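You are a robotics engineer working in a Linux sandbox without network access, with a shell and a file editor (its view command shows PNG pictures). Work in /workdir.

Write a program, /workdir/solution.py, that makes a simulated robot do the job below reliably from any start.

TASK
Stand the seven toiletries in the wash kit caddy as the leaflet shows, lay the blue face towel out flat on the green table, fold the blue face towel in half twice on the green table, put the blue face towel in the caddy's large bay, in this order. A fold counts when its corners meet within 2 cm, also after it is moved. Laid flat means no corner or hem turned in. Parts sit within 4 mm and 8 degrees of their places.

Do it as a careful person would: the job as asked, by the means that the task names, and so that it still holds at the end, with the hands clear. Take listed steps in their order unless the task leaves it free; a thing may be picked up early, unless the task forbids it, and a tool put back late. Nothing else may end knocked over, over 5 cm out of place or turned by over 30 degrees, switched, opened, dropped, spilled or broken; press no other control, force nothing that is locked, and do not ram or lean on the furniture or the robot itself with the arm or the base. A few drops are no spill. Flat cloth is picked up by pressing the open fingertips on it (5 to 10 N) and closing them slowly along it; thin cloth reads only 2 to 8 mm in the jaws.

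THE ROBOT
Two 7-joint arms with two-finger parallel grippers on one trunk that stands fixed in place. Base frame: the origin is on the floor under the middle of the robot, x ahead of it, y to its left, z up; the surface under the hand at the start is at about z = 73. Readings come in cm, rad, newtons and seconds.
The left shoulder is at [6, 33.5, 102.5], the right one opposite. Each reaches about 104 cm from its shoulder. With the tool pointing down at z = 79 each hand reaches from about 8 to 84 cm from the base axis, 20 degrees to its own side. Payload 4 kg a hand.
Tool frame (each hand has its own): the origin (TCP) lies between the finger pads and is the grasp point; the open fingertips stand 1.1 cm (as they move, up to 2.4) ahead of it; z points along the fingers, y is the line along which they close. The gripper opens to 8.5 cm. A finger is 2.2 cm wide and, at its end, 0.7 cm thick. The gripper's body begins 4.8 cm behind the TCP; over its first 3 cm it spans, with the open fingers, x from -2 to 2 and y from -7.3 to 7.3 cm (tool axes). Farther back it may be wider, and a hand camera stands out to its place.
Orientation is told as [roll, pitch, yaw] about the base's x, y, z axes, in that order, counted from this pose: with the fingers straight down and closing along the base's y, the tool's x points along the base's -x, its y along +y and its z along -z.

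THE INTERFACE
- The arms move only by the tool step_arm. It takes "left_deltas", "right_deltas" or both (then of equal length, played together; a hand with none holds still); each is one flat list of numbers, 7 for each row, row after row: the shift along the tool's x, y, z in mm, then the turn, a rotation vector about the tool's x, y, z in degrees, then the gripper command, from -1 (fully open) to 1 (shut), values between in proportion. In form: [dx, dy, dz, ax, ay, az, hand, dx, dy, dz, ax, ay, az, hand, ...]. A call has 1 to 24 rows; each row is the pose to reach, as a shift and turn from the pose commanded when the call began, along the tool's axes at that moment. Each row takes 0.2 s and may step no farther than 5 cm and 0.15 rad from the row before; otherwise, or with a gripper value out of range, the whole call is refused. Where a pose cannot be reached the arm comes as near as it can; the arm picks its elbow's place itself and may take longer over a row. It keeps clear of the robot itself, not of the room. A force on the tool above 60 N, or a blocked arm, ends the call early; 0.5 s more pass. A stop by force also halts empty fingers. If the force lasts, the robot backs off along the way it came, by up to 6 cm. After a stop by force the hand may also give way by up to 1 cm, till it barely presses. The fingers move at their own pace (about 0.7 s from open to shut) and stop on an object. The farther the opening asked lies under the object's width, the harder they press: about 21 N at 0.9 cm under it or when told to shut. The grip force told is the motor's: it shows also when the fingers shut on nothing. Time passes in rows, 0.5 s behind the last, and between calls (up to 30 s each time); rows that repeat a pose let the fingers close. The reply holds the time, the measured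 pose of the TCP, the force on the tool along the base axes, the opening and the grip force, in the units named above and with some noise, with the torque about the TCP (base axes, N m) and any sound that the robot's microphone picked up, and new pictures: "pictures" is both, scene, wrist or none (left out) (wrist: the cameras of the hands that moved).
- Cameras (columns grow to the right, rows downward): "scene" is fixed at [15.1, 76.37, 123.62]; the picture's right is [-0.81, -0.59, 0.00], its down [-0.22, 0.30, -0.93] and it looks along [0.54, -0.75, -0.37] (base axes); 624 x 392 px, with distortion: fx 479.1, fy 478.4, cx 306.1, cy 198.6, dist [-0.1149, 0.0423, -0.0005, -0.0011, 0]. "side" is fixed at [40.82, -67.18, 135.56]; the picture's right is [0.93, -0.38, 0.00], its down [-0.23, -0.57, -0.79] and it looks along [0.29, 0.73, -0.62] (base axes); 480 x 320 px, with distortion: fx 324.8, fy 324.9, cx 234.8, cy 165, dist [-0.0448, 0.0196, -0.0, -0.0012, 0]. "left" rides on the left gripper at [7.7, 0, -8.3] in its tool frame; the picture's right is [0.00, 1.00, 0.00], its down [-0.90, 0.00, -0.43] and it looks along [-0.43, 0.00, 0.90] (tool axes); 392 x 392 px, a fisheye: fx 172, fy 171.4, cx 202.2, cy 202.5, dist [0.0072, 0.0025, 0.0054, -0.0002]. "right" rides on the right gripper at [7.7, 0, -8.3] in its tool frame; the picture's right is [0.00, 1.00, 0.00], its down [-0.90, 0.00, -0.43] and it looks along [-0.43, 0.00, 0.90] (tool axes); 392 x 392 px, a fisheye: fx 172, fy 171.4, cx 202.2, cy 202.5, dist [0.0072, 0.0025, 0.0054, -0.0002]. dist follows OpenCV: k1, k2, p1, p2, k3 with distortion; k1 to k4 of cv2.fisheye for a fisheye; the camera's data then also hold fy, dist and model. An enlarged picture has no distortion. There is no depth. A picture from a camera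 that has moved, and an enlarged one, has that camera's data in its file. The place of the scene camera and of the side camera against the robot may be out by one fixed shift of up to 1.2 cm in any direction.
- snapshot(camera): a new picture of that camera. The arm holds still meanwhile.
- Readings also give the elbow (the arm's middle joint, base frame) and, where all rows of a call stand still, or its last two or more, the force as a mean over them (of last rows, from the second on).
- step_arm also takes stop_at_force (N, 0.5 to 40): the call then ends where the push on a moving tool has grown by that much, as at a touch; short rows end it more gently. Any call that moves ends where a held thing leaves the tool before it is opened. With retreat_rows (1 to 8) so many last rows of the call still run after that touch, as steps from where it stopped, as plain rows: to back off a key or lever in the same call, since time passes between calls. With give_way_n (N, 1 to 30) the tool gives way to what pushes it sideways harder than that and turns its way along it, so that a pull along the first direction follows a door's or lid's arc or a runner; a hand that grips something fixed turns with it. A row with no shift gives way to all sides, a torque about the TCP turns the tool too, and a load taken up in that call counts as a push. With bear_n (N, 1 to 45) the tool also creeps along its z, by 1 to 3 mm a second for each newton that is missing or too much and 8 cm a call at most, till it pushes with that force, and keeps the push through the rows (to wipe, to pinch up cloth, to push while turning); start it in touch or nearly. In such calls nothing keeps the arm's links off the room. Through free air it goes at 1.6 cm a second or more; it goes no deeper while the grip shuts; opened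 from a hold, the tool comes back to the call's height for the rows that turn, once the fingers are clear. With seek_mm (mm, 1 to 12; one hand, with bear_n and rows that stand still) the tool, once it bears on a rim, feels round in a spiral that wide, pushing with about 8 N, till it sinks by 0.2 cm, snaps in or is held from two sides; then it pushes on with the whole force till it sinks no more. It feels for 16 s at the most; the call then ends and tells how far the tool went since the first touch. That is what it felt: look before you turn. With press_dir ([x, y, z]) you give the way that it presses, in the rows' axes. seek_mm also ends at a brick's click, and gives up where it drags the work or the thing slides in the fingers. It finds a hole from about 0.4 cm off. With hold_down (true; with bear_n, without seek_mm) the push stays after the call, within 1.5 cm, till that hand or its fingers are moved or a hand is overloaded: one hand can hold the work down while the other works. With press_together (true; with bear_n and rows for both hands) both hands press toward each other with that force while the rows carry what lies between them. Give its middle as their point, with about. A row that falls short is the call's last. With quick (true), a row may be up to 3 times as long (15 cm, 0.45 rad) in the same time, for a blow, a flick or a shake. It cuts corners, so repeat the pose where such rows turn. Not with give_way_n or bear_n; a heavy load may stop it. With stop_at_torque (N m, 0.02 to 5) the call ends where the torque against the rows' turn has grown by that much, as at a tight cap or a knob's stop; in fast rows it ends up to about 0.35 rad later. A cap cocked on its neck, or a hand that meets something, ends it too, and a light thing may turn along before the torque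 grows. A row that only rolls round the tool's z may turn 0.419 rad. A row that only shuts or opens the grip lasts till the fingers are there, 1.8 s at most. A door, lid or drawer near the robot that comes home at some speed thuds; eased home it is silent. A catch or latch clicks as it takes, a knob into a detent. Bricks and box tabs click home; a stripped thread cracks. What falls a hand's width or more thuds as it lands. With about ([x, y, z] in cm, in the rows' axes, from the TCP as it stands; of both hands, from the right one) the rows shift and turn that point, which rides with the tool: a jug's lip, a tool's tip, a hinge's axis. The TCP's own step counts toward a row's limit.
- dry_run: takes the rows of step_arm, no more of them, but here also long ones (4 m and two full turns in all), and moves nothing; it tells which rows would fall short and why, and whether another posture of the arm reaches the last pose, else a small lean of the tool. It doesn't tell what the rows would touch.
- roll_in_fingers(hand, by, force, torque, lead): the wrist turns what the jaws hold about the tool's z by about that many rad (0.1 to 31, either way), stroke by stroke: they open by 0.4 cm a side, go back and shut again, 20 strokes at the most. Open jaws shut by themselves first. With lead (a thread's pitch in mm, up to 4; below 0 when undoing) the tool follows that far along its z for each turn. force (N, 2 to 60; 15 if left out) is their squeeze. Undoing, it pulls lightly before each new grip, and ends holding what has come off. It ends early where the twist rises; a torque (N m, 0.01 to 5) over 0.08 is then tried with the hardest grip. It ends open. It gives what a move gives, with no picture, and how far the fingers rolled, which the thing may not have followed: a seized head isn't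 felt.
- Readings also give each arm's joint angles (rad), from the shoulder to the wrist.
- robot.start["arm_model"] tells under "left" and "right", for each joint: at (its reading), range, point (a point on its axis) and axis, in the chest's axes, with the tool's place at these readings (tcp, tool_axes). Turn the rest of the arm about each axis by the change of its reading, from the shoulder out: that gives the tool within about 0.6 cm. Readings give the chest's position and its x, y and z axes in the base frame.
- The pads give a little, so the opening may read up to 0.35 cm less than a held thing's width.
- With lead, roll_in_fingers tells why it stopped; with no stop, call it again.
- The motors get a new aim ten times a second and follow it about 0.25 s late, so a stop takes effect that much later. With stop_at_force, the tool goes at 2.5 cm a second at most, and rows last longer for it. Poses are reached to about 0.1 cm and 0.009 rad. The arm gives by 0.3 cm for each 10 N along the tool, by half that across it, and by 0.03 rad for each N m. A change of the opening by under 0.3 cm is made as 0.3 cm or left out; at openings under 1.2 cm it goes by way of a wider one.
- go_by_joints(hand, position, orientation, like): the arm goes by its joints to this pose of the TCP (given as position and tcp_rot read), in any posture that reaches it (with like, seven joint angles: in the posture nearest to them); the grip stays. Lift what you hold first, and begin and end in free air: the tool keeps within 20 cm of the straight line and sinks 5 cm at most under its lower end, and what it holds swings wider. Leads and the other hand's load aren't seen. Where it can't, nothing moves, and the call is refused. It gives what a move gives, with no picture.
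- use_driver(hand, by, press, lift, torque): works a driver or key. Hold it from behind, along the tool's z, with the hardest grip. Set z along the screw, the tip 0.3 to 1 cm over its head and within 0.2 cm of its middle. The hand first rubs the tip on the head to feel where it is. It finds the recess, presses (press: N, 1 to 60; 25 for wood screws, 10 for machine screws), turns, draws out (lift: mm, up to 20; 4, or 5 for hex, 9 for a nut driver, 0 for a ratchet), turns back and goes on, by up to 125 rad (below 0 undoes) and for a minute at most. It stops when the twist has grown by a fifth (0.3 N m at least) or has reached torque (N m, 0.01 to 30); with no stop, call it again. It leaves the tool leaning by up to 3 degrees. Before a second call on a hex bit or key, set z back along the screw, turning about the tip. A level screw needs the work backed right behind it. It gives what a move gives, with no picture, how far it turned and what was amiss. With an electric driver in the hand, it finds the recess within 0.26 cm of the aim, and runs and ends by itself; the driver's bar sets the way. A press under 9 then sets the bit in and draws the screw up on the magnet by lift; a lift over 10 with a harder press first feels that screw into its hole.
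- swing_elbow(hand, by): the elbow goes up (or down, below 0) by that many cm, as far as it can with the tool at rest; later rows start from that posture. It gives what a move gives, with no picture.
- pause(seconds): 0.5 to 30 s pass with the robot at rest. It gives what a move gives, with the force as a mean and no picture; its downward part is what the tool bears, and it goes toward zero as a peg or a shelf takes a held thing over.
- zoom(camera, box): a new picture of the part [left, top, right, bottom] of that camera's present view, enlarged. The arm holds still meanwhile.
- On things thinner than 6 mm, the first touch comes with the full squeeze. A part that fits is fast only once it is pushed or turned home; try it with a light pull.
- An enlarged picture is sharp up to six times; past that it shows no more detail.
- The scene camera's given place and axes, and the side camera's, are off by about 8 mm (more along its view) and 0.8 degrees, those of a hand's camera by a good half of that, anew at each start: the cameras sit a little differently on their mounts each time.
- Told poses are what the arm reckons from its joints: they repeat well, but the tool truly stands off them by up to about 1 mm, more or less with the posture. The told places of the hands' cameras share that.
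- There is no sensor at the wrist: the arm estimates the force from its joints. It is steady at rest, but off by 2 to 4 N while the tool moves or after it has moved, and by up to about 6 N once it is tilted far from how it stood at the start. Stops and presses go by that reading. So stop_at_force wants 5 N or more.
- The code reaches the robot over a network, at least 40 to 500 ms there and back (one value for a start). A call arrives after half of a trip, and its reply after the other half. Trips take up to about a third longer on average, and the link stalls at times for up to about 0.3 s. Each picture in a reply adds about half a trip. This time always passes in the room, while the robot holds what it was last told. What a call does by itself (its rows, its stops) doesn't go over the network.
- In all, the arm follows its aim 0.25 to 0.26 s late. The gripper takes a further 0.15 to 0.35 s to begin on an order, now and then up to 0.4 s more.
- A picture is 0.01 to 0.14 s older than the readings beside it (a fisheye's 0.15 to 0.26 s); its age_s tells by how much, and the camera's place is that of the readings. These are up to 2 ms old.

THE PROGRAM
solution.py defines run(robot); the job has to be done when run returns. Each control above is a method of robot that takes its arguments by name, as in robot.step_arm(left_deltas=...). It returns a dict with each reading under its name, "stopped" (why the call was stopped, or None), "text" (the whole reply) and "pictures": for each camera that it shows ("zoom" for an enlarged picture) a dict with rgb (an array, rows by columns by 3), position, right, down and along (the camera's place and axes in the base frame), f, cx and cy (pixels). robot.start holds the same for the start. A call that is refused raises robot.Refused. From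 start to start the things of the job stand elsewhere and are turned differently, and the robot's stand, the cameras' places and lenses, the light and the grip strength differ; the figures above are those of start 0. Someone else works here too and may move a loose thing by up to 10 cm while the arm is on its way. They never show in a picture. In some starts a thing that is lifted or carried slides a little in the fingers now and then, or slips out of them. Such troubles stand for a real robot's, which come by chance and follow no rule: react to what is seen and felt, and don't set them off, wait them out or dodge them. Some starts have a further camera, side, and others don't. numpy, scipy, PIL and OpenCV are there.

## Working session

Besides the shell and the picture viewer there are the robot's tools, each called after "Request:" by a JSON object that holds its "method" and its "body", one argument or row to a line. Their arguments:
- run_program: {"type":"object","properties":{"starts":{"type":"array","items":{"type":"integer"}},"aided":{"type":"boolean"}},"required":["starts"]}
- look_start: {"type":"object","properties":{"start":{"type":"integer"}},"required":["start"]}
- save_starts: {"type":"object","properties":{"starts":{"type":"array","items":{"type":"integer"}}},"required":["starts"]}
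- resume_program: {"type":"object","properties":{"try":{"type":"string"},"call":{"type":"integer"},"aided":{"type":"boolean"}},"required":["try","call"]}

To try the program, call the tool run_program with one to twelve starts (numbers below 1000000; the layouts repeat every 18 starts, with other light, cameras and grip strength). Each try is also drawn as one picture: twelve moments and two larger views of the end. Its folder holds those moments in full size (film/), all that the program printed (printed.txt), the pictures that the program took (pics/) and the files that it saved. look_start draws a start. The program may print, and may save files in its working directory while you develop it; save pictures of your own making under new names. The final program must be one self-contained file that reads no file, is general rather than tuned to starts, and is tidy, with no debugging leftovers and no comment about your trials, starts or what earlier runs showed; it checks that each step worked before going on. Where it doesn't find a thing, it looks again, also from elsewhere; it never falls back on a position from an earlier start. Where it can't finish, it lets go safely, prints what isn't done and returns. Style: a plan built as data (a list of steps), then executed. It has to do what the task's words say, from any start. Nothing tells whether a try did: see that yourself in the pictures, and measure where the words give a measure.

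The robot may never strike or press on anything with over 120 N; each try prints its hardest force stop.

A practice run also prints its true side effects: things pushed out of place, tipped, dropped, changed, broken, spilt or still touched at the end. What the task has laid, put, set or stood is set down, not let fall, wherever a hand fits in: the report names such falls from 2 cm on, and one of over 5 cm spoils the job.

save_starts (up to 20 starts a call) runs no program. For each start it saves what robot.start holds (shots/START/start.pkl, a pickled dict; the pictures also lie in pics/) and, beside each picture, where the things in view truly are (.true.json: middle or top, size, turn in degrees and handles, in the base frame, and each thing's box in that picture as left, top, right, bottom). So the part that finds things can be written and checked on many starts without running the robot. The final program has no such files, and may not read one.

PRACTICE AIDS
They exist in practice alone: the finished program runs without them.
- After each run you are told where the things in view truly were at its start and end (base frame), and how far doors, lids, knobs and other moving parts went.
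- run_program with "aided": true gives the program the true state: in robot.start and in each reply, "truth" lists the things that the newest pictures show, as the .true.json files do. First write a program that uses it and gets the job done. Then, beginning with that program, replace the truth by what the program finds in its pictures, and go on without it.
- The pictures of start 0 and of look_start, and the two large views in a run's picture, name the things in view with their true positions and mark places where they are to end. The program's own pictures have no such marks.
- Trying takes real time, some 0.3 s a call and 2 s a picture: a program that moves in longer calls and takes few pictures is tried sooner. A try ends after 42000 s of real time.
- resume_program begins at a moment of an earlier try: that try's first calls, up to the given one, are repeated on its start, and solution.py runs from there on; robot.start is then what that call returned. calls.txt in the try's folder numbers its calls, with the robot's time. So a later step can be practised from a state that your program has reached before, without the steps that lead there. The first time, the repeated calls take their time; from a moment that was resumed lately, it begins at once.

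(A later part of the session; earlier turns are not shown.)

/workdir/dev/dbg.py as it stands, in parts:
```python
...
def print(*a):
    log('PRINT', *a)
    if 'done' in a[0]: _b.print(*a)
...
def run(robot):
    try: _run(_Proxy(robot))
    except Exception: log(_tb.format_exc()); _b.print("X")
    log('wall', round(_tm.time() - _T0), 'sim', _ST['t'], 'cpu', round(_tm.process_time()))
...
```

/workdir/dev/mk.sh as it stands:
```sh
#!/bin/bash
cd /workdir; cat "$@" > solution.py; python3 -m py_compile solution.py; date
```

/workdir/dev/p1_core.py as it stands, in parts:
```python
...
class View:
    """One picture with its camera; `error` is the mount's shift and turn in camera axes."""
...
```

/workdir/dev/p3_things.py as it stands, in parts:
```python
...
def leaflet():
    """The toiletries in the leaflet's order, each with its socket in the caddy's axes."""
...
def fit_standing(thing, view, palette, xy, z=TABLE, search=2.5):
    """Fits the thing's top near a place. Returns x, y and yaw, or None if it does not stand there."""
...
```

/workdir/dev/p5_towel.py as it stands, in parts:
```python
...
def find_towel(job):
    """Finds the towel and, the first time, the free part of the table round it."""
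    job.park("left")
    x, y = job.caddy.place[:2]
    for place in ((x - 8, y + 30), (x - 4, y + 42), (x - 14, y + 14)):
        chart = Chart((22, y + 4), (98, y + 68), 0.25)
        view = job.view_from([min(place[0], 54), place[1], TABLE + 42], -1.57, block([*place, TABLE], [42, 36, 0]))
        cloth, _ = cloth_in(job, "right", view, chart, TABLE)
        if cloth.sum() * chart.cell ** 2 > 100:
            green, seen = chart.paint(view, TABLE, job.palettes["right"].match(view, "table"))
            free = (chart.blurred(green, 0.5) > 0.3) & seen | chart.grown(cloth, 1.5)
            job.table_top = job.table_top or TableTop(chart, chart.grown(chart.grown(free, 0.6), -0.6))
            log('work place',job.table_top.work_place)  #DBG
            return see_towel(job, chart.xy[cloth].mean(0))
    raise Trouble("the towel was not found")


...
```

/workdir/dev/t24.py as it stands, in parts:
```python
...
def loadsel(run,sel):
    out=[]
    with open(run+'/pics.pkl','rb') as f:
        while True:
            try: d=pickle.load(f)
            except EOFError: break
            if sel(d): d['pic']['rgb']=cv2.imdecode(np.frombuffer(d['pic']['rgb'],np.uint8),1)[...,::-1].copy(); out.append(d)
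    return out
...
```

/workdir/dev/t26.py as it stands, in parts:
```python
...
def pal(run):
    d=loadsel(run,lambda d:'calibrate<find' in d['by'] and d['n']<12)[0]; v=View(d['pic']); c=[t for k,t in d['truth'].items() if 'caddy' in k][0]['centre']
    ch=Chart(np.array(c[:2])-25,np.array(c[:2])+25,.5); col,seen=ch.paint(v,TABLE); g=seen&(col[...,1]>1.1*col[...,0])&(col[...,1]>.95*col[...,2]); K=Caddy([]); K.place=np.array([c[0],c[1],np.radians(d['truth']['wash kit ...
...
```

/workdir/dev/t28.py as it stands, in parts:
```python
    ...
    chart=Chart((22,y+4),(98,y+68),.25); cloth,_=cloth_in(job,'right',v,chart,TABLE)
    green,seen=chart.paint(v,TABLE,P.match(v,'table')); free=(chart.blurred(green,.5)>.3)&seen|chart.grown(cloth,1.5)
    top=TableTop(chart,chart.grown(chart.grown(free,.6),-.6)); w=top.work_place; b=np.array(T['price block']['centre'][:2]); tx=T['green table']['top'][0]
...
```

```bash
cd /workdir/dev && sed -i 's/& seen | chart.grown(cloth, 1.5)$/\& seen | chart.grown(cloth, 2.5)/' p5_towel.py && sed -i 's/chart.grown(cloth,1.5)/chart.grown(cloth,2.5)/' t28.py && grep -n "grown(cloth" p5_towel.py && python3 t28.py | cut -c1-150 | grep -E "^(241|236|244|223|208)"; cat > t30.py <<'EOF'
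# regression of fit_standing on all look_down_on pictures
from t26 import *
import multiprocessing as mp
def one(run):
    out=[]
    P=pal(run)
    for d in loadsel(run,lambda d:d['kind']=='zoom' and d['by'].startswith('_note<look_down_on')):
        v=View(d['pic'],d['err']['right'])
        # nearest standing thing under the camera
        ts=[t for t in d['truth'].values() if t['name'].endswith(('box','bottle')) and t['tilt']<5]
        if not ts: continue
        T=min(ts,key=lambda t:np.linalg.norm(np.array(t['centre'][:2])-v.place[:2]))
        if np.linalg.norm(np.array(T['centre'][:2])-v.place[:2])>2.0: continue
        thing=[x for x in leaflet() if x.name==T['name']][0]
        f=fit_standing(thing,v,P,v.place[:2],T['centre'][2]-thing.height/2)
        out.append((run[-12:],d['n'],T['name'],None if f is None else round(float(np.linalg.norm(f[:2]-T['centre'][:2])),2)))
    return out
if __name__=='__main__':
    with mp.Pool(6) as p: R=sum(p.map(one,sorted(glob.glob('/workdir/runs/01[45]_start*'))),[])
    print(len(R),'none',[r for r in R if r[3] is None],'big',[r for r in R if r[3] and r[3]>.3])
EOF
nproc; time python3 t30.py
```

```text
164:            free = (chart.blurred(green, 0.5) > 0.3) & seen | chart.grown(cloth, 2.5)
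244 L 10 tx 59.7 [52.25 12.8 ] block gap x,y [5.7  0.15] caddy gap 4.8 front 12.3 room [ 6.32  6.09  3.75 20.75]
241 L 7 tx 59.7 [52.25  6.75] block gap x,y [5.7 1.2] caddy gap 4.6 front 12.3 room [ 6.32  6.09  4.43 20.07]
236 L 2 tx 64.7 [57.5 13.5] block gap x,y [ 5.95 -0.55] caddy gap 5.4 front 12.5 room [ 5.84  6.13  3.   20.25]
223 L 7 tx 59.7 [52.25  7.  ] block gap x,y [5.7  0.95] caddy gap 4.8 front 12.3 room [ 6.25  6.25  4.32 20.  ]
208 L 10 tx 59.7 [52.5 12.8] block gap x,y [5.95 0.15] caddy gap 4.8 front 12.5 room [ 6.37  6.18  4.   20.75]
2
583 none [('014_start219', 507, 'toothpaste box', None), ('014_start222', 1158, 'toothpaste box', None)] big [('014_start216', 50, 'shampoo bottle', 1.07), ('014_start216', 56, 'shampoo bottle', 1.08), ('014_start216', 77, 'shampoo bottle', 1.05), ('014_start216', 83, 'shampoo bottle', 1.08), ('014_start216', 111, 'shampoo bottle', 1.08), ('014_start216', 117, 'shampoo bottle', 1.12), ('014_start216', 145, 'shampoo bottle', 1.07), ('014_start216', 151, 'shampoo bottle', 1.11), ('014_start216', 161, 'shampoo bottle', 1.12), ('014_start216', 172, 'shampoo bottle', 1.12), ('014_start216', 183, 'shampoo bottle', 1.12), ('014_start216', 191, 'cologne bottle', 1.14), ('014_start216', 201, 'cologne bottle', 1.12), ('014_start216', 211, 'cologne bottle', 1.15), ('014_start216', 215, 'cologne bottle', 1.1), ('014_start216', 225, 'cologne bottle', 1.15), ('014_start216', 229, 'cologne bottle', 1.11), ('014_start216', 239, 'cologne bottle', 1.15), ('014_start216', 243, 'cologne bottle', 1.13), ('014_start216', 253, 'cologne bottle', 1.15), ('014_start216', 257, 'cologne bottle', 1.12), ('014_start216', 267, 'cologne bottle', 1.14), ('014_start216', 271, 'cologne bottle', 1.14), ('014_start216', 278, 'mouthwash bottle', 1.17), ('014_start216',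 282, 'mouthwash bottle', 1.04), ('014_start216', 304, 'mouthwash bottle', 1.02), ('014_start216', 310, 'mouthwash bottle', 1.18), ('014_start216', 331, 'mouthwash bottle', 0.98), ('014_start216', 337, 'mouthwash bottle', 1.16), ('014_start216', 358, 'mouthwash bottle', 0.99), ('014_start216', 364, 'mouthwash bottle', 1.18), ('014_start216', 385, 'mouthwash bottle', 1.01), ('014_start216', 391, 'mouthwash bottle', 1.17), ('014_start216', 412, 'mouthwash bottle', 1.0), ('014_start216', 418, 'mouthwash bottle', 1.19), ('014_start216', 439, 'mouthwash bottle', 0.99), ('014_start216', 445, 'mouthwash bottle', 1.17), ('014_start216', 452, 'lotion bottle', 1.05), ('014_start216', 456, 'lotion bottle', 1.1), ('014_start216', 477, 'lotion bottle', 1.1), ('014_start216', 483, 'lotion bottle', 1.14), ('014_start216', 505, 'lotion bottle', 1.07), ('014_start216', 511, 'lotion bottle', 1.14), ('014_start216', 532, 'lotion bottle', 1.06), ('014_start216', 538, 'lotion bottle', 1.11), ('014_start216', 560, 'lotion bottle', 1.04), ('014_start216', 566, 'lotion bottle', 1.11), ('014_start216', 588, 'lotion bottle', 1.02), ('014_start216', 594, 'lotion bottle', 1.12), ('014_start216', 616, 'lotion bottle', 1.02), ('014_start216', 622, 'lotion bottle', 1.13), ('014_start216', 630, 'soap box', 1.16), ('014_start216', 636, 'soap box', 1.0), ('014_start216', 647, 'soap box', 1.11), ('014_start216', 653, 'soap box', 1.02), ('014_start216', 664, 'soap box', 1.08), ('014_start216', 670, 'soap box', 1.01), ('014_start216', 681, 'soap box', 1.11), ('014_start216', 687, 'soap box', 1.03), ('014_start216', 698, 'soap box', 1.1), ('014_start216', 704, 'soap box', 1.04), ('014_start216', 715, 'soap box', 1.11), ('014_start216', 721, 'soap box', 1.01), ('014_start216', 732, 'soap box', 1.12), ('014_start216',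 738, 'soap box', 1.03), ('014_start216', 749, 'talc box', 1.1), ('014_start216', 756, 'talc box', 1.05), ('014_start216', 767, 'talc box', 1.08), ('014_start216', 778, 'talc box', 1.1), ('014_start216', 789, 'talc box', 1.09), ('014_start216', 800, 'talc box', 1.04), ('014_start216', 811, 'talc box', 1.04), ('014_start216', 822, 'talc box', 1.06), ('014_start216', 830, 'toothpaste box', 1.06), ('014_start216', 841, 'toothpaste box', 1.08), ('014_start216', 852, 'toothpaste box', 1.07), ('014_start216', 863, 'toothpaste box', 1.08), ('014_start216', 874, 'toothpaste box', 1.09), ('014_start216', 885, 'toothpaste box', 1.09), ('014_start216', 896, 'toothpaste box', 1.09), ('014_start222', 51, 'shampoo bottle', 1.36), ('014_start222', 58, 'shampoo bottle', 1.3), ('014_start222', 92, 'shampoo bottle', 1.3), ('014_start222', 99, 'shampoo bottle', 1.37), ('014_start222', 128, 'shampoo bottle', 1.32), ('014_start222', 135, 'shampoo bottle', 1.33), ('014_start222', 165, 'shampoo bottle', 1.31), ('014_start222', 172, 'shampoo bottle', 1.37), ('014_start222', 199, 'shampoo bottle', 1.31), ('014_start222', 206, 'shampoo bottle', 1.37), ('014_start222', 233, 'shampoo bottle', 1.32), ('014_start222', 240, 'shampoo bottle', 1.33), ('014_start222', 267, 'shampoo bottle', 1.29), ('014_start222', 274, 'shampoo bottle', 1.36), ('014_start222', 300, 'cologne bottle', 1.36), ('014_start222', 307, 'cologne bottle', 1.26), ('014_start222', 318, 'cologne bottle', 1.3), ('014_start222', 345, 'cologne bottle', 1.39), ('014_start222', 352, 'cologne bottle', 1.29), ('014_start222', 362, 'cologne bottle', 1.27), ('014_start222', 389, 'cologne bottle', 1.4), ('014_start222', 396, 'cologne bottle', 1.2), ('014_start222', 406, 'cologne bottle', 1.25), ('014_start222', 434, 'cologne bottle', 1.36), ('014_start222',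 441, 'cologne bottle', 1.29), ('014_start222', 448, 'mouthwash bottle', 1.35), ('014_start222', 470, 'mouthwash bottle', 1.28), ('014_start222', 497, 'mouthwash bottle', 1.35), ('014_start222', 504, 'mouthwash bottle', 1.32), ('014_start222', 531, 'mouthwash bottle', 1.28), ('014_start222', 538, 'mouthwash bottle', 1.36), ('014_start222', 565, 'mouthwash bottle', 1.37), ('014_start222', 572, 'mouthwash bottle', 1.27), ('014_start222', 601, 'mouthwash bottle', 1.36), ('014_start222', 608, 'mouthwash bottle', 1.3), ('014_start222', 635, 'mouthwash bottle', 1.35), ('014_start222', 642, 'mouthwash bottle', 1.28), ('014_start222', 666, 'lotion bottle', 1.35), ('014_start222', 673, 'lotion bottle', 1.31), ('014_start222', 701, 'lotion bottle', 1.36), ('014_start222', 708, 'lotion bottle', 1.3), ('014_start222', 728, 'lotion bottle', 1.36), ('014_start222', 735, 'lotion bottle', 1.26), ('014_start222', 755, 'lotion bottle', 1.41), ('014_start222', 762, 'lotion bottle', 1.25), ('014_start222', 782, 'lotion bottle', 1.35), ('014_start222', 789, 'lotion bottle', 1.3), ('014_start222', 799, 'lotion bottle', 1.27), ('014_start222', 820, 'lotion bottle', 1.38), ('014_start222', 827, 'lotion bottle', 1.24), ('014_start222', 834, 'soap box', 1.37), ('014_start222', 839, 'soap box', 1.24), ('014_start222', 868, 'soap box', 1.28), ('014_start222', 878, 'soap box', 1.29), ('014_start222', 909, 'soap box', 1.33), ('014_start222', 935, 'soap box', 1.36), ('014_start222', 940, 'soap box', 1.31), ('014_start222', 967, 'soap box', 1.29), ('014_start222', 972, 'soap box', 1.25), ('014_start222', 999, 'soap box', 1.26), ('014_start222', 1004, 'soap box', 1.28), ('014_start222', 1028, 'talc box', 1.33), ('014_start222', 1039, 'talc box', 1.32), ('014_start222', 1064, 'talc box', 1.28), ('014_start222',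 1075, 'talc box', 1.31), ('014_start222', 1104, 'talc box', 1.33), ('014_start222', 1115, 'talc box', 1.29), ('014_start222', 1140, 'talc box', 1.29), ('014_start222', 1148, 'toothpaste box', 1.3), ('014_start222', 1180, 'toothpaste box', 1.28), ('014_start222', 1206, 'toothpaste box', 1.3), ('014_start222', 1231, 'toothpaste box', 1.29), ('014_start222', 1266, 'toothpaste box', 1.31), ('014_start222', 1292, 'toothpaste box', 1.3)]
real	0m57.452s
user	1m40.011s
sys	0m11.631s
```

```bash
cd /workdir && dev/mk.sh dev/p[1-6]_*.py dev/dbg.py && python3 dev/lint.py solution.py | head
```

```text
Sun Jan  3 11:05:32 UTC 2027
undefined self in top
```

Request:
{"method": "run_program", "body": {
  "starts": [246,247,248,249,250,251,252,253,254,255,256,257],
  "aided": true
}}

```text
start 246: the program ran to its end; ended at 775 s after 447 calls; force stops 0; side effects: none; picture: runs/016_start246/film.png
truly, at the start (base frame, cm): wash kit caddy middle [70.7, -20.6, 74.2], turned -95.0 degrees; shampoo bottle middle [50.1, -27.7, 77.4], turned 172.0 degrees; cologne bottle middle [44.5, -20.1, 77.4], turned 46.0 degrees; mouthwash bottle middle [49.6, -36.7, 76.9], turned -169.0 degrees; lotion bottle middle [73.1, -37.5, 77.0], turned -122.0 degrees; soap box middle [50.0, 2.0, 76.6], turned -40.0 degrees; toothpaste box middle [56.2, -35.9, 78.2], turned -63.0 degrees; talc box middle [50.7, -7.1, 76.8], turned 101.0 degrees; blue face towel middle [68.5, 6.0, 74.8], its own corners [[67.3, 8.1, 73.3], [59.0, 3.1, 74.2], [73.2, -7.2, 73.3], [79.7, 16.7, 73.5]], 43% lying open; green table top [74.7, 27.0, 73.0], turned -90.0 degrees; caddy's large bay top [75.5, -21.1, 73.4], turned -95.0 degrees; red plug middle [54.2, -47.2, 73.5], turned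 0.0 degrees; orange plug middle [49.6, -47.2, 73.5], turned 0.0 degrees; green plug middle [45.2, -47.1, 73.6], turned 0.0 degrees; price block middle [46.2, 25.0, 75.0], turned -90.0 degrees; blue plug middle [58.7, -58.6, 73.6], turned 0.0 degrees
truly, at the end (base frame, cm): wash kit caddy middle [70.2, -22.4, 74.2], turned -99.0 degrees; shampoo bottle middle [64.5, -14.7, 77.8], turned 163.0 degrees; cologne bottle middle [63.8, -19.1, 77.8], turned 37.0 degrees; mouthwash bottle middle [63.0, -23.5, 77.3], turned -132.0 degrees; lotion bottle middle [62.4, -27.9, 77.4], turned -130.0 degrees; soap box middle [59.2, -14.8, 77.0], turned 80.0 degrees; toothpaste box middle [58.1, -20.9, 78.6], turned -100.0 degrees; talc box middle [57.2, -26.2, 77.2], turned 81.0 degrees; blue face towel middle [75.5, -20.7, 75.0], its own corners [[80.3, -29.0, 74.5], [79.7, -29.1, 73.7], [80.6, -28.1, 73.7], [80.2, -28.9, 75.4]], 24% lying open; green table top [74.7, 27.0, 73.0], turned -90.0 degrees; caddy's large bay top [74.9, -23.2, 73.4], turned -99.0 degrees; wash kit leaflet middle [97.3, -16.7, 86.3], turned -91.0 degrees; red plug middle [54.2, -47.2, 73.5], turned 0.0 degrees; orange plug middle [49.6, -47.2, 73.5], turned 0.0 degrees; yellow t-shirt middle [61.9, 48.0, 75.2], its own corners (two of the hem, then the upper outer ends) [[56.9, 45.6, 73.3], [62.3, 48.6, 73.2], [65.1, 41.8, 73.1], [57.5, 59.5, 73.1]], the middle of its top edge [66.4, 51.5, 73.2], 22% lying open; green plug middle [45.2, -47.1, 73.6], turned 0.0 degrees
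all steps are done

start 247: the program ran to its end; ended at 739 s after 475 calls; force stops 0; side effects: none; picture: runs/016_start247/film.png
truly, at the start (base frame, cm): wash kit caddy middle [58.3, -17.0, 74.2], turned -90.0 degrees; shampoo bottle middle [35.5, -17.2, 77.4], turned 69.0 degrees; cologne bottle middle [35.9, -27.2, 77.4], turned -114.0 degrees; mouthwash bottle middle [63.0, -34.3, 76.9], turned 104.0 degrees; lotion bottle middle [56.6, -31.7, 77.0], turned 16.0 degrees; soap box middle [48.7, -1.5, 76.6], turned 179.0 degrees; toothpaste box middle [39.1, 5.0, 78.2], turned 166.0 degrees; talc box middle [40.0, -10.5, 76.8], turned 120.0 degrees; blue face towel middle [56.7, 13.3, 74.9], its own corners [[55.7, 14.7, 73.3], [47.4, 8.4, 74.5], [65.0, 1.4, 73.3], [65.0, 25.3, 73.6]], 41% lying open; green table top [64.7, 32.0, 73.0], turned -90.0 degrees; caddy's large bay top [63.1, -17.0, 73.4], turned -90.0 degrees; price block middle [36.2, 30.0, 75.0], turned -90.0 degrees; red plug middle [44.2, -42.2, 73.5], turned 0.0 degrees; orange plug middle [39.6, -42.2, 73.5], turned 0.0 degrees; green plug middle [35.2, -42.1, 73.6], turned 0.0 degrees; wash kit leaflet middle [85.4, -12.8, 86.3], turned -86.0 degrees
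truly, at the end (base frame, cm): wash kit caddy middle [58.3, -17.0, 74.2], turned -90.0 degrees; shampoo bottle middle [51.4, -10.4, 77.8], turned 71.0 degrees; cologne bottle middle [51.4, -14.9, 77.8], turned -111.0 degrees; mouthwash bottle middle [51.4, -19.4, 77.3], turned 84.0 degrees; lotion bottle middle [51.4, -23.7, 77.4], turned 16.0 degrees; soap box middle [46.1, -11.4, 77.0], turned -90.0 degrees; toothpaste box middle [46.1, -17.6, 78.6], turned -90.0 degrees; talc box middle [46.2, -22.9, 77.2], turned 90.0 degrees; blue face towel middle [61.9, -17.0, 74.9], its own corners [[67.9, -24.9, 74.7], [67.9, -24.4, 74.2], [67.8, -24.3, 73.7], [67.6, -23.8, 76.0]], 25% lying open; green table top [64.7, 32.0, 73.0], turned -90.0 degrees; caddy's large bay top [63.1, -17.0, 73.4], turned -90.0 degrees; yellow t-shirt middle [51.9, 53.0, 75.2], its own corners (two of the hem, then the upper outer ends) [[46.9, 50.7, 73.3], [52.3, 53.6, 73.2], [55.1, 46.8, 73.1], [47.5, 64.5, 73.1]], the middle of its top edge [56.4, 56.5, 73.2], 22% lying open; wash kit leaflet middle [85.4, -12.8, 86.3], turned -86.0 degrees; red plug middle [44.2, -42.2, 73.5], turned 0.0 degrees; orange plug middle [39.6, -42.2, 73.5], turned 0.0 degrees; price block middle [36.2, 30.0, 75.0], turned -90.0 degrees
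all steps are done

start 248: the program ran to its end; ended at 837 s after 465 calls; force stops 0; side effects: none; picture: runs/016_start248/film.png
truly, at the start (base frame, cm): wash kit caddy middle [62.3, -31.4, 74.2], turned -84.0 degrees; shampoo bottle middle [63.0, -46.4, 77.4], turned -129.0 degrees; cologne bottle middle [37.8, -42.1, 77.4], turned -38.0 degrees; mouthwash bottle middle [54.7, -46.4, 76.9], turned -90.0 degrees; lotion bottle middle [47.2, -48.5, 77.0], turned -78.0 degrees; soap box middle [43.2, -40.9, 76.6], turned -88.0 degrees; toothpaste box middle [42.2, -26.6, 78.2], turned -71.0 degrees; talc box middle [43.3, -14.2, 76.8], turned -74.0 degrees; blue face towel middle [61.1, 1.4, 74.8], its own corners [[60.8, 4.1, 73.3], [50.4, -5.6, 75.0], [62.6, -10.8, 73.3], [71.9, 11.3, 73.3]], 42% lying open; green table top [69.7, 17.0, 73.0], turned -90.0 degrees; caddy's large bay top [67.1, -30.9, 73.4], turned -84.0 degrees; price block middle [41.2, 15.0, 75.0], turned -90.0 degrees; red plug middle [49.2, -57.2, 73.5], turned 0.0 degrees; orange plug middle [44.6, -57.2, 73.5], turned 0.0 degrees; green plug middle [40.2, -57.1, 73.6], turned 0.0 degrees; blue plug middle [53.7, -68.5, 73.6], turned 0.0 degrees
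truly, at the end (base frame, cm): wash kit caddy middle [61.8, -32.5, 74.2], turned -88.0 degrees; shampoo bottle middle [54.7, -26.1, 77.8], turned -163.0 degrees; cologne bottle middle [54.9, -30.6, 77.8], turned 25.0 degrees; mouthwash bottle middle [55.0, -35.1, 77.3], turned -63.0 degrees; lotion bottle middle [55.2, -39.5, 77.4], turned -82.0 degrees; soap box middle [49.5, -27.3, 77.0], turned 92.0 degrees; toothpaste box middle [49.7, -33.5, 78.6], turned -88.0 degrees; talc box middle [49.8, -38.8, 77.2], turned -88.0 degrees; blue face towel middle [66.5, -32.1, 74.8], its own corners [[72.6, -39.9, 74.7], [72.7, -39.7, 74.1], [72.9, -39.1, 73.7], [72.0, -38.8, 75.9]], 26% lying open; green table top [69.7, 17.0, 73.0], turned -90.0 degrees; caddy's large bay top [66.6, -32.3, 73.4], turned -88.0 degrees; red plug middle [49.2, -57.2, 73.5], turned 0.0 degrees; wash kit leaflet middle [91.0, -29.1, 86.3], turned -91.0 degrees; orange plug middle [44.6, -57.2, 73.5], turned 0.0 degrees; red dish middle [42.9, 72.0, 73.7], turned -90.0 degrees; green plug middle [40.2, -57.1, 73.6], turned 0.0 degrees
all steps are done

start 249: the program ran to its end; ended at 603 s after 393 calls; force stops 0; side effects: none; picture: runs/016_start249/film.png
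truly, at the start (base frame, cm): wash kit caddy middle [63.6, -19.8, 74.2], turned -90.0 degrees; shampoo bottle middle [44.2, -37.2, 77.4], turned 152.0 degrees; cologne bottle middle [53.1, -33.8, 77.4], turned -17.0 degrees; mouthwash bottle middle [58.9, -34.1, 76.9], turned -23.0 degrees; lotion bottle middle [69.9, -33.9, 77.0], turned -171.0 degrees; soap box middle [44.1, -8.4, 76.6], turned -68.0 degrees; toothpaste box middle [43.3, 5.6, 78.2], turned 28.0 degrees; talc box middle [43.9, -0.5, 76.8], turned 169.0 degrees; blue face towel middle [60.7, 12.1, 74.8], its own corners [[59.9, 13.9, 73.3], [51.7, 7.4, 75.4], [69.7, 1.2, 73.3], [66.8, 26.3, 73.6]], 44% lying open; green table top [69.7, 27.0, 73.0], turned -90.0 degrees; caddy's large bay top [68.4, -19.8, 73.4], turned -90.0 degrees; price block middle [41.2, 25.0, 75.0], turned -90.0 degrees; red plug middle [49.2, -47.2, 73.5], turned 0.0 degrees; orange plug middle [44.6, -47.2, 73.5], turned 0.0 degrees; green plug middle [40.2, -47.1, 73.6], turned 0.0 degrees; wash kit leaflet middle [91.1, -13.1, 86.3], turned -90.0 degrees
truly, at the end (base frame, cm): wash kit caddy middle [63.6, -20.1, 74.2], turned -91.0 degrees; shampoo bottle middle [56.8, -13.5, 77.8], turned 169.0 degrees; cologne bottle middle [56.7, -17.9, 77.8], turned -75.0 degrees; mouthwash bottle middle [56.7, -22.3, 77.3], turned -21.0 degrees; lotion bottle middle [56.7, -26.9, 77.4], turned -169.0 degrees; soap box middle [51.5, -14.4, 77.0], turned -90.0 degrees; toothpaste box middle [51.5, -20.7, 78.6], turned 90.0 degrees; talc box middle [51.4, -25.9, 77.2], turned 90.0 degrees; blue face towel middle [67.7, -20.4, 74.8], its own corners [[73.4, -28.4, 74.6], [73.0, -28.7, 73.8], [73.6, -27.7, 73.7], [73.4, -27.8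, 75.9]], 25% lying open; green table top [69.7, 27.0, 73.0], turned -90.0 degrees; caddy's large bay top [68.4, -20.1, 73.4], turned -91.0 degrees; wash kit leaflet middle [91.1, -13.1, 86.3], turned -90.0 degrees; red plug middle [49.2, -47.2, 73.5], turned 0.0 degrees; yellow t-shirt middle [56.9, 48.0, 75.2], its own corners (two of the hem, then the upper outer ends) [[51.8, 45.7, 73.3], [57.3, 48.6, 73.2], [60.1, 41.8, 73.1], [52.5, 59.5, 73.1]], the middle of its top edge [61.4, 51.5, 73.2], 22% lying open; orange plug middle [44.6, -47.2, 73.5], turned 0.0 degrees; green plug middle [40.2, -47.1, 73.6], turned 0.0 degrees
all steps are done

start 250: the program ran to its end; ended at 1241 s after 712 calls; force stops 1, the hardest at 71 N; side effects: none; picture: runs/016_start250/film.png
truly, at the start (base frame, cm): wash kit caddy middle [63.7, -26.0, 74.2], turned -89.0 degrees; shampoo bottle middle [42.2, -27.5, 77.4], turned 37.0 degrees; cologne bottle middle [48.6, -40.3, 77.4], turned 114.0 degrees; mouthwash bottle middle [59.6, -40.8, 76.9], turned -61.0 degrees; lotion bottle middle [70.3, -40.3, 77.0], turned 5.0 degrees; soap box middle [42.3, -16.4, 76.6], turned 85.0 degrees; toothpaste box middle [40.8, -33.6, 78.2], turned 6.0 degrees; talc box middle [46.6, 1.3, 76.8], turned 51.0 degrees; blue face towel middle [62.4, 3.3, 74.8], its own corners [[61.7, 6.0, 73.3], [52.0, -4.2, 75.0], [64.9, -8.7, 73.3], [72.3, 14.2, 73.3]], 42% lying open; green table top [69.7, 22.0, 73.0], turned -90.0 degrees; caddy's large bay top [68.5, -25.9, 73.4], turned -89.0 degrees; orange plug middle [44.6, -52.2, 73.5], turned 0.0 degrees; red plug middle [49.2, -52.2, 73.5], turned 0.0 degrees; green plug middle [40.2, -52.1, 73.6], turned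 0.0 degrees; price block middle [41.2, 20.0, 75.0], turned -90.0 degrees; blue plug middle [53.7, -63.6, 73.6], turned 0.0 degrees
truly, at the end (base frame, cm): wash kit caddy middle [79.8, -37.5, 82.3], turned -92.0 degrees; shampoo bottle middle [71.8, -30.6, 80.9], turned 30.0 degrees; cologne bottle middle [71.6, -35.1, 80.9], turned 106.0 degrees; mouthwash bottle middle [71.8, -39.5, 80.6], turned -70.0 degrees; lotion bottle middle [71.6, -43.8, 80.6], turned 11.0 degrees; soap box middle [68.2, -31.5, 77.3], turned -92.0 degrees; toothpaste box middle [66.8, -37.4, 78.5], turned 88.0 degrees; talc box middle [67.6, -42.9, 77.4], turned 88.0 degrees; blue face towel middle [74.0, -23.6, 74.9], its own corners [[80.7, -27.0, 78.2], [79.2, -30.7, 77.8], [78.7, -32.2, 75.2], [81.2, -23.2, 76.0]], 21% lying open; green table top [69.7, 22.0, 73.0], turned -90.0 degrees; caddy's large bay top [84.1, -37.6, 84.5], turned -92.0 degrees; wash kit leaflet middle [92.8, -22.1, 86.3], turned -92.0 degrees; red plug middle [49.2, -52.2, 73.5], turned 0.0 degrees; blue plug middle [53.7, -63.6, 73.6], turned 0.0 degrees; orange plug middle [44.6, -52.2, 73.5], turned 0.0 degrees; green plug middle [40.2, -52.1, 73.6], turned 0.0 degrees
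not done: lay the towel out flat
not done: fold the towel in half
not done: fold the towel in half again
not done: put the towel in the large bay

start 251: the program ran to its end; ended at 730 s after 385 calls; force stops 0; side effects: none; picture: runs/016_start251/film.png
truly, at the start (base frame, cm): wash kit caddy middle [63.8, -21.6, 74.2], turned -90.0 degrees; shampoo bottle middle [56.5, -36.6, 77.4], turned 20.0 degrees; cologne bottle middle [67.0, -38.2, 77.4], turned -80.0 degrees; mouthwash bottle middle [49.2, -36.7, 76.9], turned 108.0 degrees; lotion bottle middle [40.0, -28.8, 77.0], turned 52.0 degrees; soap box middle [43.5, -19.6, 76.6], turned -162.0 degrees; toothpaste box middle [38.7, -12.3, 78.2], turned -129.0 degrees; talc box middle [42.3, -36.1, 76.8], turned 139.0 degrees; blue face towel middle [57.6, 12.8, 74.8], its own corners [[56.6, 14.1, 73.3], [48.4, 7.2, 75.2], [66.1, 1.6, 73.3], [64.0, 26.6, 73.4]], 42% lying open; green table top [69.7, 27.0, 73.0], turned -90.0 degrees; caddy's large bay top [68.6, -21.5, 73.4], turned -90.0 degrees; price block middle [41.2, 25.0, 75.0], turned -90.0 degrees; red plug middle [49.2, -47.2, 73.5], turned 0.0 degrees; orange plug middle [44.6, -47.2, 73.5], turned 0.0 degrees; green plug middle [40.2, -47.1, 73.6], turned 0.0 degrees; yellow t-shirt middle [56.9, 48.0, 75.2], its own corners (two of the hem, then the upper outer ends) [[51.9, 45.6, 73.3], [57.3, 48.6, 73.2], [60.1, 41.8, 73.1], [52.5, 59.5, 73.1]], the middle of its top edge [61.4, 51.5, 73.2], 22% lying open
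truly, at the end (base frame, cm): wash kit caddy middle [63.5, -22.9, 74.2], turned -94.0 degrees; shampoo bottle middle [57.1, -15.9, 77.8], turned -34.0 degrees; cologne bottle middle [56.8, -20.4, 77.8], turned -82.0 degrees; mouthwash bottle middle [56.5, -24.9, 77.3], turned 61.0 degrees; lotion bottle middle [56.2, -29.2, 77.4], turned 65.0 degrees; soap box middle [51.7, -16.4, 77.0], turned -94.0 degrees; toothpaste box middle [51.4, -22.8, 78.6], turned -94.0 degrees; talc box middle [51.0, -28.1, 77.2], turned -93.0 degrees; blue face towel middle [68.5, -23.6, 74.7], its own corners [[74.0, -31.7, 74.8], [73.8, -32.2, 74.0], [74.1, -31.3, 73.7], [74.3, -30.4, 75.7]], 26% lying open; green table top [69.7, 27.0, 73.0], turned -90.0 degrees; caddy's large bay top [68.3, -23.2, 73.4], turned -94.0 degrees; wash kit leaflet middle [91.5, -18.1, 86.3], turned -94.0 degrees; red plug middle [49.2, -47.2, 73.5], turned 0.0 degrees; orange plug middle [44.6, -47.2, 73.5], turned 0.0 degrees; yellow t-shirt middle [56.9, 48.0, 75.2], its own corners (two of the hem, then the upper outer ends) [[51.9, 45.6, 73.3], [57.3, 48.6, 73.2], [60.1, 41.8, 73.1], [52.5, 59.5, 73.1]], the middle of its top edge [61.4, 51.5, 73.2], 22% lying open; green plug middle [40.2, -47.1, 73.6], turned 0.0 degrees
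all steps are done

start 252: the program ran to its end; ended at 733 s after 420 calls; force stops 0; side effects: none; picture: runs/016_start252/film.png
truly, at the start (base frame, cm): wash kit caddy middle [68.3, -17.0, 74.2], turned -90.0 degrees; shampoo bottle middle [42.0, -16.0, 77.4], turned -10.0 degrees; cologne bottle middle [73.1, -32.0, 77.4], turned 170.0 degrees; mouthwash bottle middle [41.9, -29.4, 76.9], turned -152.0 degrees; lotion bottle middle [61.0, -31.9, 77.0], turned 88.0 degrees; soap box middle [48.8, -13.9, 76.6], turned -121.0 degrees; toothpaste box middle [50.9, -31.6, 78.2], turned -32.0 degrees; talc box middle [51.5, 11.9, 76.8], turned 148.0 degrees; blue face towel middle [67.7, 12.7, 74.7], its own corners [[66.6, 15.3, 73.3], [58.6, 10.3, 76.1], [74.8, 0.6, 73.3], [75.7, 25.5, 73.6]], 44% lying open; green table top [74.7, 32.0, 73.0], turned -90.0 degrees; caddy's large bay top [73.1, -17.0, 73.4], turned -90.0 degrees; green plug middle [45.2, -42.1, 73.6], turned 0.0 degrees; orange plug middle [49.6, -42.2, 73.5], turned 0.0 degrees; red plug middle [54.2, -42.2, 73.5], turned 0.0 degrees; price block middle [46.2, 30.0, 75.0], turned -90.0 degrees; blue plug middle [58.7, -53.6, 73.6], turned 0.0 degrees
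truly, at the end (base frame, cm): wash kit caddy middle [67.7, -19.9, 74.2], turned -96.0 degrees; shampoo bottle middle [61.6, -12.6, 77.8], turned 14.0 degrees; cologne bottle middle [61.1, -17.1, 77.8], turned 165.0 degrees; mouthwash bottle middle [60.6, -21.5, 77.3], turned 174.0 degrees; lotion bottle middle [60.1, -26.0, 77.4], turned 84.0 degrees; soap box middle [56.3, -12.9, 77.0], turned -97.0 degrees; toothpaste box middle [55.7, -19.2, 78.6], turned -97.0 degrees; talc box middle [55.0, -24.4, 77.2], turned -96.0 degrees; blue face towel middle [73.2, -18.4, 74.8], its own corners [[78.2, -26.6, 74.4], [78.2, -26.6, 73.7], [78.4, -25.4, 73.7], [77.9, -26.0, 75.6]], 25% lying open; green table top [74.7, 32.0, 73.0], turned -90.0 degrees; caddy's large bay top [72.5, -20.4, 73.4], turned -96.0 degrees; wash kit leaflet middle [94.3, -13.4, 86.3], turned -92.0 degrees; red plug middle [54.2, -42.2, 73.5], turned 0.0 degrees; orange plug middle [49.6, -42.2, 73.5], turned 0.0 degrees; green plug middle [45.2, -42.1, 73.6], turned 0.0 degrees; price block middle [46.2, 30.0, 75.0], turned -90.0 degrees
all steps are done

start 253: the program ran to its end; ended at 704 s after 423 calls; force stops 0; side effects: none; picture: runs/016_start253/film.png
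truly, at the start (base frame, cm): wash kit caddy middle [58.5, -25.0, 74.2], turned -88.0 degrees; shampoo bottle middle [43.1, -8.9, 77.4], turned 22.0 degrees; cologne bottle middle [40.9, -37.6, 77.4], turned -180.0 degrees; mouthwash bottle middle [32.7, -29.9, 76.9], turned 74.0 degrees; lotion bottle middle [62.6, -39.0, 77.0], turned -101.0 degrees; soap box middle [36.2, -21.7, 76.6], turned 105.0 degrees; toothpaste box middle [39.1, -33.3, 78.2], turned 0.0 degrees; talc box middle [36.3, -10.1, 76.8], turned 173.0 degrees; blue face towel middle [56.9, 11.9, 74.8], its own corners [[56.1, 13.5, 73.3], [47.5, 7.4, 75.3], [64.4, 0.3, 73.3], [64.8, 24.4, 73.5]], 41% lying open; green table top [64.7, 27.0, 73.0], turned -90.0 degrees; caddy's large bay top [63.3, -24.8, 73.4], turned -88.0 degrees; price block middle [36.2, 25.0, 75.0], turned -90.0 degrees; red plug middle [44.2, -47.2, 73.5], turned 0.0 degrees; orange plug middle [39.6, -47.2, 73.5], turned 0.0 degrees; green plug middle [35.2, -47.1, 73.6], turned 0.0 degrees; blue plug middle [48.7, -58.6, 73.6], turned 0.0 degrees
truly, at the end (base frame, cm): wash kit caddy middle [58.2, -26.2, 74.2], turned -92.0 degrees; shampoo bottle middle [51.4, -19.3, 77.8], turned 62.0 degrees; cologne bottle middle [51.4, -23.9, 77.8], turned 173.0 degrees; mouthwash bottle middle [51.3, -28.3, 77.3], turned 60.0 degrees; lotion bottle middle [51.2, -32.7, 77.4], turned -108.0 degrees; soap box middle [46.2, -20.1, 77.0], turned 89.0 degrees; toothpaste box middle [46.1, -26.4, 78.6], turned 88.0 degrees; talc box middle [45.9, -31.8, 77.2], turned -92.0 degrees; blue face towel middle [63.4, -26.7, 74.8], its own corners [[69.0, -34.6, 74.4], [69.5, -34.2, 74.0], [69.6, -33.4, 73.7], [69.2, -33.5, 75.9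]], 26% lying open; green table top [64.7, 27.0, 73.0], turned -90.0 degrees; caddy's large bay top [63.0, -26.3, 73.4], turned -92.0 degrees; red plug middle [44.2, -47.2, 73.5], turned 0.0 degrees; wash kit leaflet middle [84.6, -19.5, 86.3], turned -90.0 degrees; yellow t-shirt middle [51.9, 48.0, 75.2], its own corners (two of the hem, then the upper outer ends) [[46.9, 45.7, 73.3], [52.3, 48.6, 73.2], [55.1, 41.8, 73.1], [47.5, 59.5, 73.1]], the middle of its top edge [56.4, 51.5, 73.2], 22% lying open; orange plug middle [39.6, -47.2, 73.5], turned 0.0 degrees; green plug middle [35.2, -47.1, 73.6], turned 0.0 degrees
all steps are done

start 254: the program ran to its end; ended at 1024 s after 640 calls; force stops 0; side effects: none; picture: runs/016_start254/film.png
truly, at the start (base frame, cm): wash kit caddy middle [57.4, -16.0, 74.2], turned -89.0 degrees; shampoo bottle middle [40.8, -1.1, 77.4], turned 1.0 degrees; cologne bottle middle [39.0, -16.7, 77.4], turned 36.0 degrees; mouthwash bottle middle [64.3, -30.3, 76.9], turned -156.0 degrees; lotion bottle middle [37.6, -29.9, 77.0], turned -138.0 degrees; soap box middle [37.1, -9.7, 76.6], turned -42.0 degrees; toothpaste box middle [41.5, 5.9, 78.2], turned -48.0 degrees; talc box middle [37.5, -23.3, 76.8], turned 70.0 degrees; blue face towel middle [53.6, 15.2, 74.7], its own corners [[52.5, 16.9, 73.3], [43.3, 11.5, 75.1], [60.1, 2.4, 73.3], [63.2, 27.4, 73.5]], 44% lying open; green table top [64.7, 32.0, 73.0], turned -90.0 degrees; caddy's large bay top [62.2, -15.9, 73.4], turned -89.0 degrees; price block middle [36.2, 30.0, 75.0], turned -90.0 degrees; red plug middle [44.2, -42.2, 73.5], turned 0.0 degrees; orange plug middle [39.6, -42.2, 73.5], turned 0.0 degrees; green plug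 middle [35.2, -42.1, 73.6], turned 0.0 degrees; yellow t-shirt middle [51.9, 53.0, 75.2], its own corners (two of the hem, then the upper outer ends) [[46.9, 50.7, 73.3], [52.3, 53.6, 73.2], [55.1, 46.8, 73.1], [47.5, 64.5, 73.1]], the middle of its top edge [56.4, 56.5, 73.2], 22% lying open
truly, at the end (base frame, cm): wash kit caddy middle [57.4, -16.0, 74.2], turned -89.0 degrees; shampoo bottle middle [50.4, -9.4, 77.8], turned 8.0 degrees; cologne bottle middle [50.5, -14.0, 77.8], turned 23.0 degrees; mouthwash bottle middle [50.6, -18.5, 77.3], turned -154.0 degrees; lotion bottle middle [50.7, -22.9, 77.4], turned -136.0 degrees; soap box middle [45.2, -10.7, 77.0], turned 91.0 degrees; toothpaste box middle [40.8, -9.5, 74.2], turned -7.0 degrees; talc box middle [45.4, -22.3, 77.2], turned 91.0 degrees; blue face towel middle [61.9, -15.7, 74.7], its own corners [[68.5, -23.1, 74.8], [68.3, -23.3, 74.1], [68.3, -22.6, 73.7], [67.8, -22.4, 75.6]], 25% lying open; green table top [64.7, 32.0, 73.0], turned -90.0 degrees; caddy's large bay top [62.2, -15.9, 73.4], turned -89.0 degrees; yellow t-shirt middle [51.9, 53.0, 75.2], its own corners (two of the hem, then the upper outer ends) [[46.9, 50.7, 73.3], [52.3, 53.6, 73.2], [55.1, 46.8, 73.1], [47.5, 64.5, 73.1]], the middle of its top edge [56.4, 56.5, 73.2], 22% lying open; wash kit leaflet middle [84.8, -13.8, 86.3], turned -89.0 degrees; red plug middle [44.2, -42.2, 73.5], turned 0.0 degrees; price block middle [36.2, 30.0, 75.0], turned -90.0 degrees; orange plug middle [39.6, -42.2, 73.5], turned 0.0 degrees
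not done: stand the toothpaste box in the caddy

start 255: the program ran to its end; ended at 669 s after 415 calls; force stops 0; side effects: none; picture: runs/016_start255/film.png
truly, at the start (base frame, cm): wash kit caddy middle [58.4, -29.1, 74.2], turned -93.0 degrees; shampoo bottle middle [68.4, -43.4, 77.4], turned -44.0 degrees; cologne bottle middle [44.8, -13.1, 77.4], turned 26.0 degrees; mouthwash bottle middle [38.1, -22.8, 76.9], turned -10.0 degrees; lotion bottle middle [32.4, -44.2, 77.0], turned -16.0 degrees; soap box middle [33.1, -13.0, 76.6], turned 93.0 degrees; toothpaste box middle [34.6, -36.3, 78.2], turned -118.0 degrees; talc box middle [40.7, 2.2, 76.8], turned -25.0 degrees; blue face towel middle [59.9, 7.0, 74.7], its own corners [[59.0, 8.7, 73.3], [49.3, 3.5, 74.7], [66.5, -6.6, 73.3], [70.2, 18.6, 73.5]], 46% lying open; green table top [64.7, 22.0, 73.0], turned -90.0 degrees; caddy's large bay top [63.2, -29.4, 73.4], turned -93.0 degrees; price block middle [36.2, 20.0, 75.0], turned -90.0 degrees; red plug middle [44.2, -52.2, 73.5], turned 0.0 degrees; orange plug middle [39.6, -52.2, 73.5], turned 0.0 degrees; green plug middle [35.2, -52.1, 73.6], turned 0.0 degrees
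truly, at the end (base frame, cm): wash kit caddy middle [58.0, -30.6, 74.2], turned -98.0 degrees; shampoo bottle middle [52.0, -23.1, 77.8], turned -50.0 degrees; cologne bottle middle [51.4, -27.5, 77.8], turned 20.0 degrees; mouthwash bottle middle [50.9, -32.0, 77.3], turned -15.0 degrees; lotion bottle middle [50.4, -36.3, 77.4], turned -21.0 degrees; soap box middle [46.8, -23.4, 77.0], turned 82.0 degrees; toothpaste box middle [46.0, -29.5, 78.6], turned -97.0 degrees; talc box middle [45.3, -34.9, 77.2], turned 83.0 degrees; blue face towel middle [62.7, -31.6, 74.9], its own corners [[68.3, -39.4, 74.7], [67.5, -40.0, 73.8], [68.3, -39.1, 73.7], [67.7, -38.8, 75.5]], 25% lying open; green table top [64.7, 22.0, 73.0], turned -90.0 degrees; caddy's large bay top [62.8, -31.2, 73.4], turned -98.0 degrees; red plug middle [44.2, -52.2, 73.5], turned 0.0 degrees; orange plug middle [39.6, -52.2, 73.5], turned 0.0 degrees; yellow t-shirt middle [51.9, 43.0, 75.2], its own corners (two of the hem, then the upper outer ends) [[46.9, 40.7, 73.3], [52.3, 43.6, 73.2], [55.1, 36.8, 73.1], [47.5, 54.5, 73.1]], the middle of its top edge [56.4, 46.5, 73.2], 22% lying open; green plug middle [35.2, -52.1, 73.6], turned 0.0 degrees; wash kit leaflet middle [86.8, -20.3, 86.3], turned -94.0 degrees
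all steps are done

start 256: the program ran to its end; ended at 686 s after 422 calls; force stops 0; side effects: none; picture: runs/016_start256/film.png
truly, at the start (base frame, cm): wash kit caddy middle [63.4, -25.8, 74.2], turned -93.0 degrees; shampoo bottle middle [44.3, -26.0, 77.4], turned 79.0 degrees; cologne bottle middle [38.0, -29.1, 77.4], turned -10.0 degrees; mouthwash bottle middle [73.7, -42.8, 76.9], turned 171.0 degrees; lotion bottle middle [50.5, -39.9, 77.0], turned -23.0 degrees; soap box middle [41.3, -14.3, 76.6], turned -92.0 degrees; toothpaste box middle [41.9, -38.9, 78.2], turned -3.0 degrees; talc box middle [46.0, 1.6, 76.8], turned -122.0 degrees; blue face towel middle [59.4, 6.2, 74.7], its own corners [[58.2, 8.5, 73.3], [49.3, 1.5, 76.8], [62.3, -6.4, 73.3], [70.0, 17.3, 73.5]], 43% lying open; green table top [69.7, 22.0, 73.0], turned -90.0 degrees; caddy's large bay top [68.2, -26.1, 73.4], turned -93.0 degrees; price block middle [41.2, 20.0, 75.0], turned -90.0 degrees; orange plug middle [44.6, -52.2, 73.5], turned 0.0 degrees; red plug middle [49.2, -52.2, 73.5], turned 0.0 degrees; green plug middle [40.2, -52.1, 73.6], turned 0.0 degrees
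truly, at the end (base frame, cm): wash kit caddy middle [63.5, -25.8, 74.2], turned -93.0 degrees; shampoo bottle middle [57.0, -18.8, 77.8], turned 100.0 degrees; cologne bottle middle [56.6, -23.3, 77.8], turned -12.0 degrees; mouthwash bottle middle [56.4, -27.8, 77.3], turned 169.0 degrees; lotion bottle middle [56.2, -32.3, 77.4], turned -62.0 degrees; soap box middle [51.7, -19.5, 77.0], turned -93.0 degrees; toothpaste box middle [51.3, -25.7, 78.6], turned 87.0 degrees; talc box middle [51.1, -31.2, 77.2], turned -94.0 degrees; blue face towel middle [66.9, -26.5, 74.8], its own corners [[72.6, -34.4, 74.7], [72.4, -34.7, 74.0], [72.8, -34.0, 73.7], [72.3, -33.6, 75.5]], 26% lying open; green table top [69.7, 22.0, 73.0], turned -90.0 degrees; caddy's large bay top [68.3, -26.1, 73.4], turned -93.0 degrees; red plug middle [49.2, -52.2, 73.5], turned 0.0 degrees; wash kit leaflet middle [91.6, -19.9, 86.3], turned -90.0 degrees; orange plug middle [44.6, -52.2, 73.5], turned 0.0 degrees; yellow t-shirt middle [56.9, 43.0, 75.2], its own corners (two of the hem, then the upper outer ends) [[51.9, 40.6, 73.3], [57.3, 43.6, 73.2], [60.1, 36.8, 73.1], [52.5, 54.5, 73.1]], the middle of its top edge [61.4, 46.5, 73.2], 22% lying open; green plug middle [40.2, -52.1, 73.6], turned 0.0 degrees
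all steps are done

start 257: the program ran to its end; ended at 711 s after 423 calls; force stops 0; side effects: none; picture: runs/016_start257/film.png
truly, at the start (base frame, cm): wash kit caddy middle [58.3, -27.0, 74.2], turned -90.0 degrees; shampoo bottle middle [36.6, -33.6, 77.4], turned -1.0 degrees; cologne bottle middle [44.3, -41.9, 77.4], turned 39.0 degrees; mouthwash bottle middle [67.0, -42.8, 76.9], turned 49.0 degrees; lotion bottle middle [37.2, -41.5, 77.0], turned -69.0 degrees; soap box middle [35.0, -5.3, 76.6], turned 148.0 degrees; toothpaste box middle [36.0, -16.1, 78.2], turned -170.0 degrees; talc box middle [50.7, -42.9, 76.8], turned 161.0 degrees; blue face towel middle [52.0, 4.5, 74.8], its own corners [[51.5, 6.2, 73.3], [43.2, 0.3, 75.7], [60.4, -6.6, 73.3], [57.8, 18.4, 73.5]], 43% lying open; green table top [64.7, 22.0, 73.0], turned -90.0 degrees; caddy's large bay top [63.1, -27.0, 73.4], turned -90.0 degrees; price block middle [36.2, 20.0, 75.0], turned -90.0 degrees; red plug middle [44.2, -52.2, 73.5], turned 0.0 degrees; orange plug middle [39.6, -52.2, 73.5], turned 0.0 degrees; green plug middle [35.2, -52.1, 73.6], turned 0.0 degrees; wash kit leaflet middle [84.8, -23.7, 86.3], turned -89.0 degrees
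truly, at the end (base frame, cm): wash kit caddy middle [58.3, -27.2, 74.2], turned -91.0 degrees; shampoo bottle middle [51.4, -20.5, 77.8], turned 8.0 degrees; cologne bottle middle [51.3, -25.0, 77.8], turned -4.0 degrees; mouthwash bottle middle [51.3, -29.5, 77.3], turned 50.0 degrees; lotion bottle middle [51.3, -34.0, 77.4], turned -67.0 degrees; soap box middle [46.3, -21.5, 77.0], turned -91.0 degrees; toothpaste box middle [46.2, -27.7, 78.6], turned -91.0 degrees; talc box middle [46.2, -33.0, 77.2], turned -91.0 degrees; blue face towel middle [62.2, -27.4, 74.8], its own corners [[68.0, -35.5, 74.5], [68.1, -35.2, 74.0], [68.3, -34.4, 73.7], [67.8, -34.0, 76.0]], 26% lying open; green table top [64.7, 22.0, 73.0], turned -90.0 degrees; caddy's large bay top [63.1, -27.3, 73.4], turned -91.0 degrees; wash kit leaflet middle [84.8, -23.7, 86.3], turned -89.0 degrees; red plug middle [44.2, -52.2, 73.5], turned 0.0 degrees; yellow t-shirt middle [51.9, 43.0, 75.2], its own corners (two of the hem, then the upper outer ends) [[46.9, 40.7, 73.3], [52.3, 43.6, 73.2], [55.1, 36.8, 73.1], [47.5, 54.5, 73.1]], the middle of its top edge [56.4, 46.5, 73.2], 22% lying open; orange plug middle [39.6, -52.2, 73.5], turned 0.0 degrees; green plug middle [35.2, -52.1, 73.6], turned 0.0 degrees
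all steps are done
```

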